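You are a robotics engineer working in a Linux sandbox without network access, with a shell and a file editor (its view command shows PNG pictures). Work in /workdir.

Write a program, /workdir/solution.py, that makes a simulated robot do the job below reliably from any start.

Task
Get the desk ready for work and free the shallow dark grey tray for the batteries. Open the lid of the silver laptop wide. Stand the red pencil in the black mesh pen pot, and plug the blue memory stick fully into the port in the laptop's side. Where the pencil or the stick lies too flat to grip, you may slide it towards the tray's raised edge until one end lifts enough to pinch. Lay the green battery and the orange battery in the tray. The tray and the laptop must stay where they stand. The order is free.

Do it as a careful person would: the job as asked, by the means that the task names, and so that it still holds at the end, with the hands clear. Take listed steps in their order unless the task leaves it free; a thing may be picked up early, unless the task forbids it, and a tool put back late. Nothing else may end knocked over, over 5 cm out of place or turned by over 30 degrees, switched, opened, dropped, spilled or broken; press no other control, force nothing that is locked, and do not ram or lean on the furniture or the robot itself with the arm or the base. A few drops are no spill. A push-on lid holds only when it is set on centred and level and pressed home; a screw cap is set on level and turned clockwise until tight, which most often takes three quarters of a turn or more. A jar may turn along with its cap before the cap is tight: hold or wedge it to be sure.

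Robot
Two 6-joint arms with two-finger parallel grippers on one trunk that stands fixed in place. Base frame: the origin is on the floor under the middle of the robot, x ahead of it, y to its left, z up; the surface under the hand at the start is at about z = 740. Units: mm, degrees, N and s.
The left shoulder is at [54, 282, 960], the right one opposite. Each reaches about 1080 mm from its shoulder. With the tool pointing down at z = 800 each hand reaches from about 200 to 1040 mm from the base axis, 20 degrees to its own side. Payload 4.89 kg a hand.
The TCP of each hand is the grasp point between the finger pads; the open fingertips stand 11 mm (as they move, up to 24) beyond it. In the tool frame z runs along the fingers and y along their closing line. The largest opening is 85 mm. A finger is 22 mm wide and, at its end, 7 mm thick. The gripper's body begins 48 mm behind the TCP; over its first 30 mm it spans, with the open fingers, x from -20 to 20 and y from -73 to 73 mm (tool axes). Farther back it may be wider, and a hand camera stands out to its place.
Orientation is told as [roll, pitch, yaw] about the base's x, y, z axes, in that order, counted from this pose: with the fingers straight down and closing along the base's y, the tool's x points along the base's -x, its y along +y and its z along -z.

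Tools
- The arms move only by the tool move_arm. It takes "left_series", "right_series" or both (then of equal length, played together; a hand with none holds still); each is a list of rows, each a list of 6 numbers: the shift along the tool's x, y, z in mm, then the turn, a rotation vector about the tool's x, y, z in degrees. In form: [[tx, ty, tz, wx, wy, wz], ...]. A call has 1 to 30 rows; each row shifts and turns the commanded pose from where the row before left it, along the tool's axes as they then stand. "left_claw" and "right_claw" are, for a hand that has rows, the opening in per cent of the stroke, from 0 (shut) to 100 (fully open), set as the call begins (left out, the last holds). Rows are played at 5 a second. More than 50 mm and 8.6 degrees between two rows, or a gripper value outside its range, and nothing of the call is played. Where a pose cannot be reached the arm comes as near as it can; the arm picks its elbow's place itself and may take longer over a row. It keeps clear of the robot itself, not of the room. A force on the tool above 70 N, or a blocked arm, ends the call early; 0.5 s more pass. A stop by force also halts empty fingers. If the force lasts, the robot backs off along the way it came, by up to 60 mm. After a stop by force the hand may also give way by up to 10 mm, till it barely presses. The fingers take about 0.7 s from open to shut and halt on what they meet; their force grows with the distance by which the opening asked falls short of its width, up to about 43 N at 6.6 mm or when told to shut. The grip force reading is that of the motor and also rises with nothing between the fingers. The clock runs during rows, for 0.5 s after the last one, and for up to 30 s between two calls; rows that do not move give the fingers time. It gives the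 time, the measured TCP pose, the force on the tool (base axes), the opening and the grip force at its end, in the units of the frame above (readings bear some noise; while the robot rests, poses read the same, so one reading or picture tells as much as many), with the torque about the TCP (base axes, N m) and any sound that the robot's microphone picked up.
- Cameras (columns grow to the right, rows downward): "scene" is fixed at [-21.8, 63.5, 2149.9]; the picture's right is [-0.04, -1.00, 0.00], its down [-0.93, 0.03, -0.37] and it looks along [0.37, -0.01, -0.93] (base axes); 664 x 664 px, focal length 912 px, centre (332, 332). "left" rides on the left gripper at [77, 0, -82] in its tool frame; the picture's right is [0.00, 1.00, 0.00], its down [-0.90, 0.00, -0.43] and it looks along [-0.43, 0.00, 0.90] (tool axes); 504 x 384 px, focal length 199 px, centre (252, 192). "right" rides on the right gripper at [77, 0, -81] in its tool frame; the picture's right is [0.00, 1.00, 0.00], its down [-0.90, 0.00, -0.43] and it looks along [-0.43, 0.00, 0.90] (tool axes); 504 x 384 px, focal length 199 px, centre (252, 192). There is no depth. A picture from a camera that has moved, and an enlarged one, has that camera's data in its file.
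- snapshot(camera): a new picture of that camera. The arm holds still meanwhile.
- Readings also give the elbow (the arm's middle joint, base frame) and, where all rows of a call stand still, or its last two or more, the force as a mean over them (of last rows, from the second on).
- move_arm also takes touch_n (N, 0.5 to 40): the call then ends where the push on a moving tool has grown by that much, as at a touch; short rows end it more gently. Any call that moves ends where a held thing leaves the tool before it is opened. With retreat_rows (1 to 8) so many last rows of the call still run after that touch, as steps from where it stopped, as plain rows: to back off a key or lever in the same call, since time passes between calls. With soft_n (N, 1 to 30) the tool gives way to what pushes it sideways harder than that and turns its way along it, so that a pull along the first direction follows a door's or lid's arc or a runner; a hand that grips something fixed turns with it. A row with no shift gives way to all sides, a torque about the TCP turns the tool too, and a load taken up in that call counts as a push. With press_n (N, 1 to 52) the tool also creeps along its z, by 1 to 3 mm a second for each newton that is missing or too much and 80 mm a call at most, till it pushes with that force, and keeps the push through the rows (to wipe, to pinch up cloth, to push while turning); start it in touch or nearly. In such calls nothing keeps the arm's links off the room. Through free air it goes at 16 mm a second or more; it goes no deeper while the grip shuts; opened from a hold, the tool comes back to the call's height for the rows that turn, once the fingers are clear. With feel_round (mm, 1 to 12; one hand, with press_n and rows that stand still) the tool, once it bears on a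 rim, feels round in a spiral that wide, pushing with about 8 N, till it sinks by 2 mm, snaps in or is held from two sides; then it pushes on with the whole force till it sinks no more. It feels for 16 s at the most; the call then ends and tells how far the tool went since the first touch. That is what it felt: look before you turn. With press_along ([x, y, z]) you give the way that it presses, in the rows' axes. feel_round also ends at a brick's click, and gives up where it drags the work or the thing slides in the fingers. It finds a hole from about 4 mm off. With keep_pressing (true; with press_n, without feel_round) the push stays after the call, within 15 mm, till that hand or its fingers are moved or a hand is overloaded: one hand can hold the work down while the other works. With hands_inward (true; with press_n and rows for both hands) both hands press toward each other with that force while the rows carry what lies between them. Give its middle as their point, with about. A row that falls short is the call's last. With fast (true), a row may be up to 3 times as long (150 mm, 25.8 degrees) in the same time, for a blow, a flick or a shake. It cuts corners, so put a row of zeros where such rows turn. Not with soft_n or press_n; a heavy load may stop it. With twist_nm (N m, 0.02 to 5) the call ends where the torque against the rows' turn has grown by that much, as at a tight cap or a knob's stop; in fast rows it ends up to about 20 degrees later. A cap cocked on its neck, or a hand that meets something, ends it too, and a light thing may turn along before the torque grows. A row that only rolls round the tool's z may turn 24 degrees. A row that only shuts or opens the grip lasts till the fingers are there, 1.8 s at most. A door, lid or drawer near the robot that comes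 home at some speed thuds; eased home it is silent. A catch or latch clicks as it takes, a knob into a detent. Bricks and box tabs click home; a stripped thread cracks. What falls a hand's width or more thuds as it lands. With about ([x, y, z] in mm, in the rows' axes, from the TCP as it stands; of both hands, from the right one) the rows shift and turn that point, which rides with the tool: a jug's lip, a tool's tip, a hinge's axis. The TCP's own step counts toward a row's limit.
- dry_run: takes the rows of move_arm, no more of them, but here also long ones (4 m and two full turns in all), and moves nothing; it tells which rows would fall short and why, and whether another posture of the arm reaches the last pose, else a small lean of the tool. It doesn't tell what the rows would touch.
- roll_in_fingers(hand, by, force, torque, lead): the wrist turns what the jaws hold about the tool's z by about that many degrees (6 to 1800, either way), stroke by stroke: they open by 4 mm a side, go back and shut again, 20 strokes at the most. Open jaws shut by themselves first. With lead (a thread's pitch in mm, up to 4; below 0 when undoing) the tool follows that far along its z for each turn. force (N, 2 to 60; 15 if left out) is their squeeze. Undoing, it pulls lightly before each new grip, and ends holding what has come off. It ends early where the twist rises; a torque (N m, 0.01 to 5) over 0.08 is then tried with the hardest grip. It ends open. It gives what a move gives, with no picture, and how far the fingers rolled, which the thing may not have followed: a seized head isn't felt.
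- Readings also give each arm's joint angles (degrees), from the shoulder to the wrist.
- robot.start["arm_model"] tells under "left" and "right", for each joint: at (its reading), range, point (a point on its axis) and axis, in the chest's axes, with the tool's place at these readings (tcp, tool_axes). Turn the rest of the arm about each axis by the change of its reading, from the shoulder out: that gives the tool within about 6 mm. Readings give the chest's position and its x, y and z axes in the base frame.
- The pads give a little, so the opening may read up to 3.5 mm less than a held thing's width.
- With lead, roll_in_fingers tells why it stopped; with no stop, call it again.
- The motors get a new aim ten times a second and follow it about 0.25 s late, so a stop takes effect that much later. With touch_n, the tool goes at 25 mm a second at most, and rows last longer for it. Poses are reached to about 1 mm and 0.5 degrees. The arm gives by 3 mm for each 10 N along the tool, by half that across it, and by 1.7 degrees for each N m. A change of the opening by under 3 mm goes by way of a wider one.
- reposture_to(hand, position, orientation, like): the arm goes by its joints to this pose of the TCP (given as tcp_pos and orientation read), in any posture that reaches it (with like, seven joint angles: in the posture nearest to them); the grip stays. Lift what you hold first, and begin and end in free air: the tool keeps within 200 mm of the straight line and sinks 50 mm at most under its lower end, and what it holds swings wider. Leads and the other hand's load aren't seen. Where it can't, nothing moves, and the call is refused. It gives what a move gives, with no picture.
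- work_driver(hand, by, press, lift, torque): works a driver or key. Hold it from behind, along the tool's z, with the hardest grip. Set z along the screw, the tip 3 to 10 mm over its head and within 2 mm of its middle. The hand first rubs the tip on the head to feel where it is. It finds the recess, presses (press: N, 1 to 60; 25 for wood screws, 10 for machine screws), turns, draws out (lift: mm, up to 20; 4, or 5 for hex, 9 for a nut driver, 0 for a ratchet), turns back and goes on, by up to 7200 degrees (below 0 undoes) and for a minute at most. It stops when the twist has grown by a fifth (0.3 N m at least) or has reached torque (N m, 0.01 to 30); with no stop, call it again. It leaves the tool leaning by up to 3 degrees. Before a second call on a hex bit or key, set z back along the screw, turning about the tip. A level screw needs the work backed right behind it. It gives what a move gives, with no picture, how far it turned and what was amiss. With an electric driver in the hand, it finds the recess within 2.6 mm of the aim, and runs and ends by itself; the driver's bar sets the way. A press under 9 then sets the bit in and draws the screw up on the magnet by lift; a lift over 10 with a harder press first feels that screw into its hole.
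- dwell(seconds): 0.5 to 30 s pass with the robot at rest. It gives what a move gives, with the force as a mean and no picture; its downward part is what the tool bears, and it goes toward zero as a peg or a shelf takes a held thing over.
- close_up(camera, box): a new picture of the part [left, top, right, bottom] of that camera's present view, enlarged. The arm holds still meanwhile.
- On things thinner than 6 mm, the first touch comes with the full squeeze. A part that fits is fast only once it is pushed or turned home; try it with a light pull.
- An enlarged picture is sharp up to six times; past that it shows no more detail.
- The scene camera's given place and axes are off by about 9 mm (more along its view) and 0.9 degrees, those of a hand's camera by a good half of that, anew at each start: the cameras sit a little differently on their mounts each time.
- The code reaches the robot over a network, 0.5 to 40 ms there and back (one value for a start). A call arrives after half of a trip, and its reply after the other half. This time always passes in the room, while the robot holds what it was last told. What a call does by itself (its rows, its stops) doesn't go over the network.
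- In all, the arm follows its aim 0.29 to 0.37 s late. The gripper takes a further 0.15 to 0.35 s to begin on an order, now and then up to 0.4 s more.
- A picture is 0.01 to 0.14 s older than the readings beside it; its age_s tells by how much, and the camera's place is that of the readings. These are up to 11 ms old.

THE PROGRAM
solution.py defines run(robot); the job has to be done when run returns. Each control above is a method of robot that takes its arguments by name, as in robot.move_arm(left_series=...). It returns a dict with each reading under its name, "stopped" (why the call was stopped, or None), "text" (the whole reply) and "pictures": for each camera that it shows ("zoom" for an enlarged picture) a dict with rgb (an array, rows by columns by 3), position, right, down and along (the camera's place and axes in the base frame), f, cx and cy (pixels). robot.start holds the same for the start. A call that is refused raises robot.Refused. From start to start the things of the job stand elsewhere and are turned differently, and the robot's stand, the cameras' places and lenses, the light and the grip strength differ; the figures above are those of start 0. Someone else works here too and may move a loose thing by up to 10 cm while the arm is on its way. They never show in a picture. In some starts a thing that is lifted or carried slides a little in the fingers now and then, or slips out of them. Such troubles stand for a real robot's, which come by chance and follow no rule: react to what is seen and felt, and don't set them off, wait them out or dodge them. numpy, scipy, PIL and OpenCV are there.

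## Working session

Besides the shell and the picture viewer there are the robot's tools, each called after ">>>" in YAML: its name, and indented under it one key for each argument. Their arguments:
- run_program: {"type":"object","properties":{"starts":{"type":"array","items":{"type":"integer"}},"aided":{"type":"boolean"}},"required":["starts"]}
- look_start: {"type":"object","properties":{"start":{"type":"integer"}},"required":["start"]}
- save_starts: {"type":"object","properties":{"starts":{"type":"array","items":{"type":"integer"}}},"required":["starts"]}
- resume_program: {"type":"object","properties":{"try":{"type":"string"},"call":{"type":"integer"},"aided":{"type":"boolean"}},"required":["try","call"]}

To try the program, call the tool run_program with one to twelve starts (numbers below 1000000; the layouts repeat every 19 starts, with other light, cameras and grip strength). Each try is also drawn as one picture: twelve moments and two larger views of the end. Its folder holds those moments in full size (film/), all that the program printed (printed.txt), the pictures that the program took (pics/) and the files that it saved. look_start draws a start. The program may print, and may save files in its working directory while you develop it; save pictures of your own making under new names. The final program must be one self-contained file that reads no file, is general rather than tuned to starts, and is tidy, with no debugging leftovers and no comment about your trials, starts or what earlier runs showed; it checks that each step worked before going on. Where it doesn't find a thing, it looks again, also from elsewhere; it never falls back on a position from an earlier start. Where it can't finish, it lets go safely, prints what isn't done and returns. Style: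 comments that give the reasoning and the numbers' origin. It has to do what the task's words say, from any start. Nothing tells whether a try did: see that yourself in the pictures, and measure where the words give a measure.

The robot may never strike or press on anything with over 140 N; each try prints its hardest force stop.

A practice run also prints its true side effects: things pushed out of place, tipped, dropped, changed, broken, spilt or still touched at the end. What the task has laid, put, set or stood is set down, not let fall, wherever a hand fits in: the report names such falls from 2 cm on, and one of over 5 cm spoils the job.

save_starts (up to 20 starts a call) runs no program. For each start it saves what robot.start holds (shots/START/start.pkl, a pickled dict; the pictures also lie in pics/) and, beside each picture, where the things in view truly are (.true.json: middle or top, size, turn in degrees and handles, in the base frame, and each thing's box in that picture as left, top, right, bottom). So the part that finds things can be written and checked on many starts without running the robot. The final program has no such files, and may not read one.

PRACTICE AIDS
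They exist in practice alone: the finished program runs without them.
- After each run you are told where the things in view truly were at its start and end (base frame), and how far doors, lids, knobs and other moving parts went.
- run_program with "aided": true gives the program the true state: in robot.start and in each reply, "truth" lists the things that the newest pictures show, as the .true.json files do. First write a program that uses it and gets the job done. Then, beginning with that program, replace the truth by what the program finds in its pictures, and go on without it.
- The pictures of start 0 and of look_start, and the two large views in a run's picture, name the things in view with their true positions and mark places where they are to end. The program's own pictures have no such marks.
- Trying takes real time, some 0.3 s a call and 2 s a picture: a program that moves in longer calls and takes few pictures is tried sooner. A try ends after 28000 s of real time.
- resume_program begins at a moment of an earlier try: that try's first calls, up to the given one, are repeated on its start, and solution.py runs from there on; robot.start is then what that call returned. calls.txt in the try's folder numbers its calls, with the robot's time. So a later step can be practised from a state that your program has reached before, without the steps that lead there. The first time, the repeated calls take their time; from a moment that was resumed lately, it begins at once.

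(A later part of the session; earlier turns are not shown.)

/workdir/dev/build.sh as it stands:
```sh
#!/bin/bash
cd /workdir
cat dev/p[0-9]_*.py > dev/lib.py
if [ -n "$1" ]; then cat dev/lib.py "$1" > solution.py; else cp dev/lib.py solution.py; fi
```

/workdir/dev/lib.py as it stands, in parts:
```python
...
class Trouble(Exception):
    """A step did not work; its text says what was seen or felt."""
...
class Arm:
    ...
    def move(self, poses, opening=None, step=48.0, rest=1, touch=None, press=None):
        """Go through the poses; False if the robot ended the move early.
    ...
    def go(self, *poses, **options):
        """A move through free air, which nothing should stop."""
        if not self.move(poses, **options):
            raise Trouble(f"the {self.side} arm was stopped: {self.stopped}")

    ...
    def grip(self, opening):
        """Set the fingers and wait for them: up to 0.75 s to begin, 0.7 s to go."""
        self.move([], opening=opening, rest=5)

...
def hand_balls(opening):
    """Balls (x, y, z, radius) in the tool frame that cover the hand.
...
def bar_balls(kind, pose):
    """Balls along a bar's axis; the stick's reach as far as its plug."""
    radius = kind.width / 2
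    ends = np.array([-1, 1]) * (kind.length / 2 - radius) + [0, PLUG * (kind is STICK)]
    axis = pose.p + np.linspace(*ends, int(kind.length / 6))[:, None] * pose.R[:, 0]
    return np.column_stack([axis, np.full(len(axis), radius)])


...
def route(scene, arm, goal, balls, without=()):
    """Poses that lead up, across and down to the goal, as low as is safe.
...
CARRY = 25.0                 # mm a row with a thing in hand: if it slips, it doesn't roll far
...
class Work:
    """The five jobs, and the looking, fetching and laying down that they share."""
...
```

```bash
cd /workdir/dev; cat hook.py > hook_drop.py; cat >> hook_drop.py <<'E'


# ---- fault injection
_travel=Work.travel;_DROPPED=set();_RNG=[None]
def _tr(self,arm,goal,opening=None,without=()):
    if _RNG[0] is None:_RNG[0]=np.random.default_rng(int(abs(arm.pose.p.sum())*10)+SEED)
    if arm.holds and arm.holds not in _DROPPED and np.linalg.norm(goal.p-arm.aim.p)>60:
        _DROPPED.add(arm.holds)
        balls=np.vstack([hand_balls(arm.opening),bar_balls(arm.holds,arm.held)])
        rows=[p for _,p in arm.rows(route(self.scene,arm,goal,balls,without),CARRY)]
        k=int(len(rows)*_RNG[0].uniform(.2,.9))
        arm.go(*rows[:k+1],step=CARRY+1,rest=0)
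        arm.move(rows[k+1:k+3],opening=arm.opening+8,step=CARRY+1,rest=2)
        print('  INJECTED drop of',arm.holds.name,'at',rows[k].p.round())
        arm.grip(0);raise Trouble('injected')
    return _travel(self,arm,goal,opening,without)
Work.travel=_tr;SEED=1
E
./build.sh dev/hook_drop.py
```

```text
(no output)
```

>>> run_program:
  starts: [0,5,7,9,10,15]

```text
start 0: the program crashed; ended at 193 s after 73 calls; force stops 0; side effects: none; picture: runs/023_start0/film.png
truly, at the start (base frame, mm): laptop lid middle [490.0, 255.0, 805.0], turned to 24.4 degrees (shut 0.0, open 130.0); pencil middle [391.0, -28.0, 744.0], turned 2.0 degrees; pen pot middle [571.0, -223.0, 789.0], turned 98.0 degrees; memory stick middle [440.0, -121.0, 747.0], turned 90.0 degrees; laptop middle [478.0, 254.0, 746.0], turned 8.0 degrees; rechargeable battery middle [329.0, -323.0, 747.0], turned -123.0 degrees; battery tray top [440.0, -100.0, 744.0], turned -90.0 degrees; rechargeable battery middle [342.0, -167.0, 747.0], turned 154.0 degrees; curved monitor middle [765.0, -121.0, 1043.0], turned to 0.0 degrees (shut -3.0, open 14.0); monitor stand middle [783.0, -118.0, 925.0], turned -89.0 degrees; laptop trackpad middle [412.0, 250.0, 751.0], slid to -0.0 (shut 0.0, open 1.0); battery tray middle [440.0, -100.0, 744.0], turned -90.0 degrees
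truly, at the end (base frame, mm): laptop lid middle [651.0, 266.0, 862.0], turned to 114.0 degrees (shut 0.0, open 130.0); pencil middle [391.0, -28.0, 744.0], turned 2.0 degrees; pen pot middle [571.0, -223.0, 789.0], turned 98.0 degrees; memory stick middle [470.0, 97.0, 755.0], turned -160.0 degrees; laptop middle [478.0, 254.0, 746.0], turned 4.0 degrees; rechargeable battery middle [329.0, -323.0, 747.0], turned -123.0 degrees; battery tray top [439.0, -100.0, 744.0], turned -90.0 degrees; rechargeable battery middle [342.0, -167.0, 747.0], turned 154.0 degrees
truly, parts that move: laptop lid turns from 0 (shut) to 130 (open) degrees: 24.4 at the start, 24.4 to 114 on the way, 114 at the end; curved monitor turns from -3 (shut) to 14 (open) degrees: 0 at the start, 0 to 0 on the way, 0 at the end; laptop trackpad slides from 0 (shut) to 1 (open) mm: -0 at the start, -0 to -0 on the way, -0 at the end; interface line knob turns from 0 (shut) to 270 (open) degrees: 100 at the start, 100 to 100 on the way, 100 at the end; interface gain knob turns from 0 (shut) to 270 (open) degrees: 0 at the start, 0 to 0 on the way, 0 at the end; interface output knob turns from 0 (shut) to 270 (open) degrees: 170 at the start, 170 to 170 on the way, 170 at the end; left mouse button slides from 0 (shut) to 1 (open) mm: -0 at the start, -0 to -0 on the way, -0 at the end; right mouse button slides from 0 (shut) to 1 (open) mm: -0 at the start, -0 to -0 on the way, -0 at the end
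  INJECTED drop of memory stick at [462.  75. 800.]
Trying to plug in the memory stick: injected.
time 193.2
Traceback (most recent call last):
  File "solution.py", line 1607, in run
    try:_run(robot)
        ~~~~^^^^^^^
  File "solution.py", line 1569, in run
    work.attempt(name, work.jobs[name][0])
    ~~~~~~~~~~~~^^^^^^^^^^^^^^^^^^^^^^^^^^
  File "solution.py", line 1548, in attempt
    step()
    ~~~~^^
  File "solution.py", line 1369, in plug_in
    self.pick(arm, STICK, first=-6 * at_port * port.R[:, 0])
    ~~~~~~~~~^^^^^^^^^^^^^^^^^^^^^^^^^^^^^^^^^^^^^^^^^^^^^^^
  File "solution.py", line 1232, in pick
    grip = choose_grip(scene, arm, kind)
  File "solution.py", line 883, in choose_grip
    without = [kind] + ["laptop"] * scene.on_laptop(bar.p)
                       ~~~~~~~~~~~^~~~~~~~~~~~~~~~~~~~~~~~
TypeError: can't multiply sequence by non-int of type 'numpy.bool'

start 5: the program crashed; ended at 201 s after 77 calls; force stops 0; side effects: none; picture: runs/023_start5/film.png
truly, at the start (base frame, mm): laptop lid middle [540.0, 305.0, 805.0], turned to 24.4 degrees (shut 0.0, open 130.0); pencil middle [422.0, 98.0, 744.0], turned -9.0 degrees; pen pot middle [545.0, -293.0, 789.0], turned 157.0 degrees; memory stick middle [490.0, -71.0, 747.0], turned 90.0 degrees; laptop middle [528.0, 304.0, 746.0], turned 8.0 degrees; rechargeable battery middle [384.0, -230.0, 747.0], turned 120.0 degrees; battery tray top [490.0, -50.0, 744.0], turned -90.0 degrees; rechargeable battery middle [387.0, -110.0, 747.0], turned -136.0 degrees; laptop trackpad middle [462.0, 300.0, 751.0], slid to -0.0 (shut 0.0, open 1.0); curved monitor middle [815.0, -70.0, 1043.0], turned to 0.0 degrees (shut -3.0, open 14.0)
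truly, at the end (base frame, mm): laptop lid middle [700.0, 316.0, 862.0], turned to 114.0 degrees (shut 0.0, open 130.0); pencil middle [422.0, 98.0, 744.0], turned -9.0 degrees; pen pot middle [545.0, -293.0, 789.0], turned 157.0 degrees; memory stick middle [537.0, 311.0, 756.0], turned -176.0 degrees; laptop middle [528.0, 304.0, 746.0], turned 4.0 degrees; rechargeable battery middle [384.0, -230.0, 747.0], turned 120.0 degrees; battery tray top [490.0, -50.0, 744.0], turned -90.0 degrees; rechargeable battery middle [387.0, -110.0, 747.0], turned -136.0 degrees
truly, parts that move: laptop lid turns from 0 (shut) to 130 (open) degrees: 24.4 at the start, 24.4 to 114 on the way, 114 at the end; laptop trackpad slides from 0 (shut) to 1 (open) mm: -0 at the start, -0 to -0 on the way, -0 at the end; curved monitor turns from -3 (shut) to 14 (open) degrees: 0 at the start, 0 to 0 on the way, 0 at the end; interface line knob turns from 0 (shut) to 270 (open) degrees: 100 at the start, 100 to 100 on the way, 100 at the end; interface gain knob turns from 0 (shut) to 270 (open) degrees: 0 at the start, 0 to 0 on the way, 0 at the end; interface output knob turns from 0 (shut) to 270 (open) degrees: 170 at the start, 170 to 170 on the way, 170 at the end; left mouse button slides from 0 (shut) to 1 (open) mm: -0 at the start, -0 to -0 on the way, -0 at the end; right mouse button slides from 0 (shut) to 1 (open) mm: -0 at the start, -0 to -0 on the way, -0 at the end
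  INJECTED drop of memory stick at [530. 309. 800.]
Trying to plug in the memory stick: injected.
time 201.0
Traceback (most recent call last):
  File "solution.py", line 1607, in run
    try:_run(robot)
        ~~~~^^^^^^^
  File "solution.py", line 1569, in run
    work.attempt(name, work.jobs[name][0])
    ~~~~~~~~~~~~^^^^^^^^^^^^^^^^^^^^^^^^^^
  File "solution.py", line 1548, in attempt
    step()
    ~~~~^^
  File "solution.py", line 1369, in plug_in
    self.pick(arm, STICK, first=-6 * at_port * port.R[:, 0])
    ~~~~~~~~~^^^^^^^^^^^^^^^^^^^^^^^^^^^^^^^^^^^^^^^^^^^^^^^
  File "solution.py", line 1232, in pick
    grip = choose_grip(scene, arm, kind)
  File "solution.py", line 883, in choose_grip
    without = [kind] + ["laptop"] * scene.on_laptop(bar.p)
                       ~~~~~~~~~~~^~~~~~~~~~~~~~~~~~~~~~~~
TypeError: can't multiply sequence by non-int of type 'numpy.bool'

start 7: the program crashed; ended at 192 s after 72 calls; force stops 0; side effects: none; picture: runs/023_start7/film.png
truly, at the start (base frame, mm): laptop lid middle [490.0, 255.0, 805.0], turned to 24.4 degrees (shut 0.0, open 130.0); pencil middle [516.0, -174.0, 744.0], turned 180.0 degrees; pen pot middle [592.0, -308.0, 789.0], turned 18.0 degrees; memory stick middle [440.0, -121.0, 747.0], turned 90.0 degrees; laptop middle [478.0, 254.0, 746.0], turned 8.0 degrees; rechargeable battery middle [335.0, -366.0, 747.0], turned 34.0 degrees; battery tray top [440.0, -100.0, 744.0], turned -90.0 degrees; rechargeable battery middle [416.0, -293.0, 747.0], turned 82.0 degrees; curved monitor middle [765.0, -121.0, 1043.0], turned to 0.0 degrees (shut -3.0, open 14.0); interface output knob middle [775.0, 162.0, 791.0], turned to 170.0 degrees (shut 0.0, open 270.0); interface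 line knob middle [733.0, 166.0, 760.0], turned to 100.0 degrees (shut 0.0, open 270.0); interface gain knob middle [721.0, 210.0, 760.0], turned to 0.0 degrees (shut 0.0, open 270.0); laptop trackpad middle [412.0, 250.0, 751.0], slid to -0.0 (shut 0.0, open 1.0); audio interface middle [782.0, 200.0, 762.0], turned -76.0 degrees
truly, at the end (base frame, mm): laptop lid middle [650.0, 266.0, 862.0], turned to 113.6 degrees (shut 0.0, open 130.0); pencil middle [516.0, -174.0, 744.0], turned 180.0 degrees; pen pot middle [592.0, -308.0, 789.0], turned 18.0 degrees; memory stick middle [478.0, 158.0, 755.0], turned 39.0 degrees; laptop middle [478.0, 254.0, 746.0], turned 4.0 degrees; rechargeable battery middle [335.0, -366.0, 747.0], turned 34.0 degrees; battery tray top [440.0, -100.0, 744.0], turned -90.0 degrees; rechargeable battery middle [416.0, -293.0, 747.0], turned 82.0 degrees
truly, parts that move: laptop lid turns from 0 (shut) to 130 (open) degrees: 24.4 at the start, 24.4 to 113.6 on the way, 113.6 at the end; curved monitor turns from -3 (shut) to 14 (open) degrees: 0 at the start, 0 to 0 on the way, 0 at the end; interface output knob turns from 0 (shut) to 270 (open) degrees: 170 at the start, 170 to 170 on the way, 170 at the end; interface line knob turns from 0 (shut) to 270 (open) degrees: 100 at the start, 100 to 100 on the way, 100 at the end; interface gain knob turns from 0 (shut) to 270 (open) degrees: 0 at the start, 0 to 0 on the way, 0 at the end; laptop trackpad slides from 0 (shut) to 1 (open) mm: -0 at the start, -0 to -0 on the way, -0 at the end; left mouse button slides from 0 (shut) to 1 (open) mm: -0 at the start, -0 to -0 on the way, -0 at the end; right mouse button slides from 0 (shut) to 1 (open) mm: -0 at the start, -0 to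 -0 on the way, -0 at the end
  INJECTED drop of memory stick at [468. 149. 800.]
Trying to plug in the memory stick: injected.
time 191.8
Traceback (most recent call last):
  File "solution.py", line 1607, in run
    try:_run(robot)
        ~~~~^^^^^^^
  File "solution.py", line 1569, in run
    work.attempt(name, work.jobs[name][0])
    ~~~~~~~~~~~~^^^^^^^^^^^^^^^^^^^^^^^^^^
  File "solution.py", line 1548, in attempt
    step()
    ~~~~^^
  File "solution.py", line 1369, in plug_in
    self.pick(arm, STICK, first=-6 * at_port * port.R[:, 0])
    ~~~~~~~~~^^^^^^^^^^^^^^^^^^^^^^^^^^^^^^^^^^^^^^^^^^^^^^^
  File "solution.py", line 1232, in pick
    grip = choose_grip(scene, arm, kind)
  File "solution.py", line 883, in choose_grip
    without = [kind] + ["laptop"] * scene.on_laptop(bar.p)
                       ~~~~~~~~~~~^~~~~~~~~~~~~~~~~~~~~~~~
TypeError: can't multiply sequence by non-int of type 'numpy.bool'

start 9: the program crashed; ended at 219 s after 86 calls; force stops 0; side effects: none; picture: runs/023_start9/film.png
truly, at the start (base frame, mm): laptop lid middle [490.0, 205.0, 805.0], turned to 24.4 degrees (shut 0.0, open 130.0); pencil middle [382.0, -69.0, 744.0], turned -5.0 degrees; pen pot middle [559.0, -251.0, 789.0], turned 37.0 degrees; memory stick middle [440.0, -171.0, 747.0], turned 90.0 degrees; laptop middle [478.0, 204.0, 746.0], turned 8.0 degrees; rechargeable battery middle [333.0, -358.0, 747.0], turned -88.0 degrees; battery tray top [440.0, -150.0, 744.0], turned -90.0 degrees; rechargeable battery middle [423.0, -278.0, 747.0], turned 36.0 degrees; curved monitor middle [765.0, -171.0, 1043.0], turned to 0.0 degrees (shut -3.0, open 14.0); battery tray middle [440.0, -150.0, 744.0], turned -90.0 degrees; monitor stand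 middle [783.0, -168.0, 925.0], turned -89.0 degrees; laptop trackpad middle [412.0, 200.0, 751.0], slid to -0.0 (shut 0.0, open 1.0); interface output knob middle [775.0, 112.0, 791.0], turned to 170.0 degrees (shut 0.0, open 270.0); audio interface middle [782.0, 150.0, 762.0], turned -76.0 degrees
truly, at the end (base frame, mm): laptop lid middle [650.0, 216.0, 862.0], turned to 113.7 degrees (shut 0.0, open 130.0); pencil middle [382.0, -69.0, 744.0], turned -5.0 degrees; pen pot middle [559.0, -251.0, 789.0], turned 37.0 degrees; memory stick middle [490.0, 244.0, 756.0], turned -176.0 degrees; laptop middle [478.0, 204.0, 746.0], turned 4.0 degrees; rechargeable battery middle [333.0, -358.0, 747.0], turned -88.0 degrees; battery tray top [440.0, -150.0, 744.0], turned -90.0 degrees; rechargeable battery middle [423.0, -278.0, 747.0], turned 36.0 degrees
truly, parts that move: laptop lid turns from 0 (shut) to 130 (open) degrees: 24.4 at the start, 24.4 to 113.7 on the way, 113.7 at the end; curved monitor turns from -3 (shut) to 14 (open) degrees: 0 at the start, 0 to 0 on the way, 0 at the end; laptop trackpad slides from 0 (shut) to 1 (open) mm: -0 at the start, -0 to -0 on the way, -0 at the end; interface output knob turns from 0 (shut) to 270 (open) degrees: 170 at the start, 170 to 170 on the way, 170 at the end; left mouse button slides from 0 (shut) to 1 (open) mm: -0 at the start, -0 to -0 on the way, -0 at the end; monitor input button slides from 0 (shut) to 2 (open) mm: -0 at the start, -0 to -0 on the way, -0 at the end; monitor power button slides from 0 (shut) to 2 (open) mm: -0 at the start, -0 to -0 on the way, -0 at the end; right mouse button slides from 0 (shut) to 1 (open) mm: -0 at the start, -0 to -0 on the way, -0 at the end
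  INJECTED drop of memory stick at [482. 227. 800.]
Trying to plug in the memory stick: injected.
time 219.3
Traceback (most recent call last):
  File "solution.py", line 1607, in run
    try:_run(robot)
        ~~~~^^^^^^^
  File "solution.py", line 1569, in run
    work.attempt(name, work.jobs[name][0])
    ~~~~~~~~~~~~^^^^^^^^^^^^^^^^^^^^^^^^^^
  File "solution.py", line 1548, in attempt
    step()
    ~~~~^^
  File "solution.py", line 1369, in plug_in
    self.pick(arm, STICK, first=-6 * at_port * port.R[:, 0])
    ~~~~~~~~~^^^^^^^^^^^^^^^^^^^^^^^^^^^^^^^^^^^^^^^^^^^^^^^
  File "solution.py", line 1232, in pick
    grip = choose_grip(scene, arm, kind)
  File "solution.py", line 883, in choose_grip
    without = [kind] + ["laptop"] * scene.on_laptop(bar.p)
                       ~~~~~~~~~~~^~~~~~~~~~~~~~~~~~~~~~~~
TypeError: can't multiply sequence by non-int of type 'numpy.bool'

start 10: the program ran to its end; ended at 629 s after 274 calls; force stops 0; side effects: cell tray was pushed out of place; picture: runs/023_start10/film.png
truly, at the start (base frame, mm): laptop lid middle [490.0, 255.0, 805.0], turned to 24.4 degrees (shut 0.0, open 130.0); pencil middle [399.0, -277.0, 744.0], turned -6.0 degrees; pen pot middle [585.0, -183.0, 789.0], turned -109.0 degrees; memory stick middle [440.0, -121.0, 747.0], turned 90.0 degrees; laptop middle [478.0, 254.0, 746.0], turned 8.0 degrees; rechargeable battery middle [598.0, -262.0, 747.0], turned 74.0 degrees; battery tray top [440.0, -100.0, 744.0], turned -90.0 degrees; rechargeable battery middle [385.0, -212.0, 747.0], turned 4.0 degrees; curved monitor middle [765.0, -121.0, 1043.0], turned to 0.0 degrees (shut -3.0, open 14.0)
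truly, at the end (base frame, mm): laptop lid middle [650.0, 266.0, 862.0], turned to 114.0 degrees (shut 0.0, open 130.0); pencil middle [579.0, -198.0, 815.0], turned 76.0 degrees; pen pot middle [585.0, -183.0, 789.0], turned -109.0 degrees; memory stick middle [505.0, 456.0, 746.0], turned 161.0 degrees; laptop middle [478.0, 254.0, 746.0], turned 5.0 degrees; rechargeable battery middle [444.0, -2.0, 751.0], turned -90.0 degrees; battery tray top [446.0, -37.0, 744.0], turned -89.0 degrees; rechargeable battery middle [436.0, -56.0, 751.0], turned 1.0 degrees
truly, parts that move: laptop lid turns from 0 (shut) to 130 (open) degrees: 24.4 at the start, 24.4 to 114 on the way, 114 at the end; curved monitor turns from -3 (shut) to 14 (open) degrees: 0 at the start, 0 to 0 on the way, 0 at the end; laptop trackpad slides from 0 (shut) to 1 (open) mm: -0 at the start, -0 to -0 on the way, -0 at the end; interface line knob turns from 0 (shut) to 270 (open) degrees: 100 at the start, 100 to 100 on the way, 100 at the end; interface gain knob turns from 0 (shut) to 270 (open) degrees: 0 at the start, 0 to 0 on the way, 0 at the end; interface output knob turns from 0 (shut) to 270 (open) degrees: 170 at the start, 170 to 170 on the way, 170 at the end; left mouse button slides from 0 (shut) to 1 (open) mm: -0 at the start, -0 to -0 on the way, -0 at the end; right mouse button slides from 0 (shut) to 1 (open) mm: -0 at the start, -0 to -0 on the way, -0 at the end
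  INJECTED drop of memory stick at [459.  56. 800.]
Trying to plug in the memory stick: injected.
   port [-0.1 -1.1  0. ] bias -0.6 slid [-1.1 -0.   0. ] c 1.9
   247.5 left ['plug_in', 'push_home']  ['heard: snap']
   push 0.0 sank -0.3373350523593217 [0.4 0.  0.5]
   lean [-2.6 -2.3 -1.2]
   gap 0.3 0.88 0.13481378555297852
  INJECTED drop of green battery at [ 437. -198.  800.]
Trying to lay the green battery in the tray: injected.
  INJECTED drop of orange battery at [ 421. -127.  800.]
Trying to lay the orange battery in the tray: injected.
   465.7 right ['lower_pencil', '_tr'] None ['heard: thud']
  INJECTED drop of pencil at [ 492. -223.  950.]
Seeing where the pencil went: injected.
Trying to stand the pencil in the pot: the pencil is not in the pot.
   depth -0.38556066346239815
All done.
time 629.4

start 15: the program crashed; ended at 205 s after 77 calls; force stops 0; side effects: none; picture: runs/023_start15/film.png
truly, at the start (base frame, mm): laptop lid middle [540.0, 255.0, 805.0], turned to 24.4 degrees (shut 0.0, open 130.0); pencil middle [384.0, -33.0, 744.0], turned -102.0 degrees; pen pot middle [442.0, -361.0, 789.0], turned 12.0 degrees; memory stick middle [490.0, -121.0, 747.0], turned 90.0 degrees; laptop middle [528.0, 254.0, 746.0], turned 8.0 degrees; rechargeable battery middle [400.0, -187.0, 747.0], turned -127.0 degrees; battery tray top [490.0, -100.0, 744.0], turned -90.0 degrees; rechargeable battery middle [557.0, -179.0, 747.0], turned -168.0 degrees; curved monitor middle [815.0, -121.0, 1043.0], turned to 0.0 degrees (shut -3.0, open 14.0); battery tray middle [490.0, -100.0, 744.0], turned -90.0 degrees; laptop trackpad middle [462.0, 250.0, 751.0], slid to -0.0 (shut 0.0, open 1.0); monitor stand middle [833.0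, -118.0, 925.0], turned -89.0 degrees
truly, at the end (base frame, mm): laptop lid middle [700.0, 266.0, 862.0], turned to 113.7 degrees (shut 0.0, open 130.0); pencil middle [384.0, -33.0, 744.0], turned -102.0 degrees; pen pot middle [442.0, -361.0, 789.0], turned 12.0 degrees; memory stick middle [541.0, 319.0, 755.0], turned 175.0 degrees; laptop middle [528.0, 254.0, 746.0], turned 4.0 degrees; rechargeable battery middle [400.0, -187.0, 747.0], turned -127.0 degrees; battery tray top [490.0, -100.0, 744.0], turned -90.0 degrees; rechargeable battery middle [557.0, -179.0, 747.0], turned -168.0 degrees
truly, parts that move: laptop lid turns from 0 (shut) to 130 (open) degrees: 24.4 at the start, 24.4 to 113.7 on the way, 113.7 at the end; curved monitor turns from -3 (shut) to 14 (open) degrees: 0 at the start, 0 to 0 on the way, 0 at the end; laptop trackpad slides from 0 (shut) to 1 (open) mm: -0 at the start, -0 to -0 on the way, -0 at the end; interface line knob turns from 0 (shut) to 270 (open) degrees: 100 at the start, 100 to 100 on the way, 100 at the end; interface gain knob turns from 0 (shut) to 270 (open) degrees: 0 at the start, 0 to 0 on the way, 0 at the end; interface output knob turns from 0 (shut) to 270 (open) degrees: 170 at the start, 170 to 170 on the way, 170 at the end; left mouse button slides from 0 (shut) to 1 (open) mm: -0 at the start, -0 to -0 on the way, -0 at the end; right mouse button slides from 0 (shut) to 1 (open) mm: -0 at the start, -0 to -0 on the way, -0 at the end
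  INJECTED drop of memory stick at [536. 309. 800.]
Trying to plug in the memory stick: injected.
time 205.4
Traceback (most recent call last):
  File "solution.py", line 1607, in run
    try:_run(robot)
        ~~~~^^^^^^^
  File "solution.py", line 1569, in run
    work.attempt(name, work.jobs[name][0])
    ~~~~~~~~~~~~^^^^^^^^^^^^^^^^^^^^^^^^^^
  File "solution.py", line 1548, in attempt
    step()
    ~~~~^^
  File "solution.py", line 1369, in plug_in
    self.pick(arm, STICK, first=-6 * at_port * port.R[:, 0])
    ~~~~~~~~~^^^^^^^^^^^^^^^^^^^^^^^^^^^^^^^^^^^^^^^^^^^^^^^
  File "solution.py", line 1232, in pick
    grip = choose_grip(scene, arm, kind)
  File "solution.py", line 883, in choose_grip
    without = [kind] + ["laptop"] * scene.on_laptop(bar.p)
                       ~~~~~~~~~~~^~~~~~~~~~~~~~~~~~~~~~~~
TypeError: can't multiply sequence by non-int of type 'numpy.bool'
```

```bash
cd /workdir/dev && ls && wc -l p*.py && cat build.sh hook.py hook_drop.py
```

```text
an1.py
an2.py
an3.py
an4.py
an5.py
an6.py
an7.py
an8.py
base0.py
build.sh
ds.py
hook.py
hook_drop.py
lib.py
mont.py
mounts.pkl
mounts_old.pkl
mv.py
old
old017
p1_core.py
p3_bars.py
p4_outlines.py
p5_scene.py
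p6_work.py
rl.py
t1.py
t10.py
t11.py
t12.py
t13.py
t14.py
t15.py
t16.py
t17.py
t18.py
t2.py
t20.py
t21.py
t22.py
t23.py
t24.py
t25.py
t26.py
t3.py
t4.py
t5.py
t6.py
t7.py
t8.py
t9.py
  328 p1_core.py
  130 p3_bars.py
  187 p4_outlines.py
  333 p5_scene.py
  597 p6_work.py
 1575 total
#!/bin/bash
cd /workdir
cat dev/p[0-9]_*.py > dev/lib.py
if [ -n "$1" ]; then cat dev/lib.py "$1" > solution.py; else cp dev/lib.py solution.py; fi


# ---- development hooks (not part of the final program)
import pickle as _pk, traceback as _tb, time as _time
_LOG=[];_VIEWS={}
def _wrap(name):
    f=globals()[name]
    def g(view,*a,**k):
        r=f(view,*a,**k)
        vs=[v[0] if isinstance(v,tuple) else v for v in view] if isinstance(view,list) else [view]
        for v in vs:
            if not hasattr(v,'_id'):
                v._id=len(_VIEWS);_VIEWS[v._id]=dict(png=cv2.imencode('.png',v.rgb.astype('u1'))[1].tobytes(),f=v.focal,c=v.centre,given=tuple(v.given),p=v.p,R=v.R)
        plain=lambda x:tuple(plain(y) for y in x) if isinstance(x,tuple) else x
        who=[fr.name for fr in _tb.extract_stack()[:-1] if fr.filename==_tb.extract_stack()[-1].filename][-3:]
        _LOG.append(dict(cam=(vs[0].p,vs[0].R),f=name,views=[v._id for v in vs],args=plain(tuple(a)),kw=k,res=plain(r),who=who,t=_T[0]))
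        return r
    globals()[name]=g
for _n in ('fit_bar','fit_tray','fit_pot','fit_foot','fit_laptop','fit_port','pencil_in_pot','mount_error','clutter'):_wrap(_n)
_T=[0.];_MOVES=[]
_read=Arm.read
def _rd(self,reply):
    _read(self,reply);_T[0]=reply['time']
    extra=[l for l in reply['text'].split('\n') if l.startswith('heard')]
    who=[fr.name for fr in _tb.extract_stack()[:-2] if fr.filename==_tb.extract_stack()[-1].filename][-4:]
    _MOVES.append(dict(t=reply['time'],side=self.side,p=self.pose.p,R=self.pose.R,w=self.opening,F=self.force,stop=self.stopped,heard=extra,who=who))
    if extra or (self.stopped and 'as much as was asked' not in self.stopped):print('  ',reply['time'],self.side,who[-2:],'' if 'as much as was asked' in (self.stopped or '') else self.stopped,extra)
    if 'out of reach' in reply['text']:print('   SHORT',who[-3:],[l for l in reply['text'].split('\n') if 'reach' in l])
Arm.read=_rd
_run=run
def run(robot):
    try:_run(robot)
    finally:
        print('time',_T[0]);_pk.dump(dict(log=_LOG,views=_VIEWS,moves=_MOVES),open('log.pkl','wb'))


# ---- development hooks (not part of the final program)
import pickle as _pk, traceback as _tb, time as _time
_LOG=[];_VIEWS={}
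def _wrap(name):
    f=globals()[name]
    def g(view,*a,**k):
        r=f(view,*a,**k)
        vs=[v[0] if isinstance(v,tuple) else v for v in view] if isinstance(view,list) else [view]
        for v in vs:
            if not hasattr(v,'_id'):
                v._id=len(_VIEWS);_VIEWS[v._id]=dict(png=cv2.imencode('.png',v.rgb.astype('u1'))[1].tobytes(),f=v.focal,c=v.centre,given=tuple(v.given),p=v.p,R=v.R)
        plain=lambda x:tuple(plain(y) for y in x) if isinstance(x,tuple) else x
        who=[fr.name for fr in _tb.extract_stack()[:-1] if fr.filename==_tb.extract_stack()[-1].filename][-3:]
        _LOG.append(dict(cam=(vs[0].p,vs[0].R),f=name,views=[v._id for v in vs],args=plain(tuple(a)),kw=k,res=plain(r),who=who,t=_T[0]))
        return r
    globals()[name]=g
for _n in ('fit_bar','fit_tray','fit_pot','fit_foot','fit_laptop','fit_port','pencil_in_pot','mount_error','clutter'):_wrap(_n)
_T=[0.];_MOVES=[]
_read=Arm.read
def _rd(self,reply):
    _read(self,reply);_T[0]=reply['time']
    extra=[l for l in reply['text'].split('\n') if l.startswith('heard')]
    who=[fr.name for fr in _tb.extract_stack()[:-2] if fr.filename==_tb.extract_stack()[-1].filename][-4:]
    _MOVES.append(dict(t=reply['time'],side=self.side,p=self.pose.p,R=self.pose.R,w=self.opening,F=self.force,stop=self.stopped,heard=extra,who=who))
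    if extra or (self.stopped and 'as much as was asked' not in self.stopped):print('  ',reply['time'],self.side,who[-2:],'' if 'as much as was asked' in (self.stopped or '') else self.stopped,extra)
    if 'out of reach' in reply['text']:print('   SHORT',who[-3:],[l for l in reply['text'].split('\n') if 'reach' in l])
Arm.read=_rd
_run=run
def run(robot):
    try:_run(robot)
    finally:
        print('time',_T[0]);_pk.dump(dict(log=_LOG,views=_VIEWS,moves=_MOVES),open('log.pkl','wb'))


# ---- fault injection
_travel=Work.travel;_DROPPED=set();_RNG=[None]
def _tr(self,arm,goal,opening=None,without=()):
    if _RNG[0] is None:_RNG[0]=np.random.default_rng(int(abs(arm.pose.p.sum())*10)+SEED)
    if arm.holds and arm.holds not in _DROPPED and np.linalg.norm(goal.p-arm.aim.p)>60:
        _DROPPED.add(arm.holds)
        balls=np.vstack([hand_balls(arm.opening),bar_balls(arm.holds,arm.held)])
        rows=[p for _,p in arm.rows(route(self.scene,arm,goal,balls,without),CARRY)]
        k=int(len(rows)*_RNG[0].uniform(.2,.9))
        arm.go(*rows[:k+1],step=CARRY+1,rest=0)
        arm.move(rows[k+1:k+3],opening=arm.opening+8,step=CARRY+1,rest=2)
        print('  INJECTED drop of',arm.holds.name,'at',rows[k].p.round())
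        arm.grip(0);raise Trouble('injected')
    return _travel(self,arm,goal,opening,without)
Work.travel=_tr;SEED=1
```

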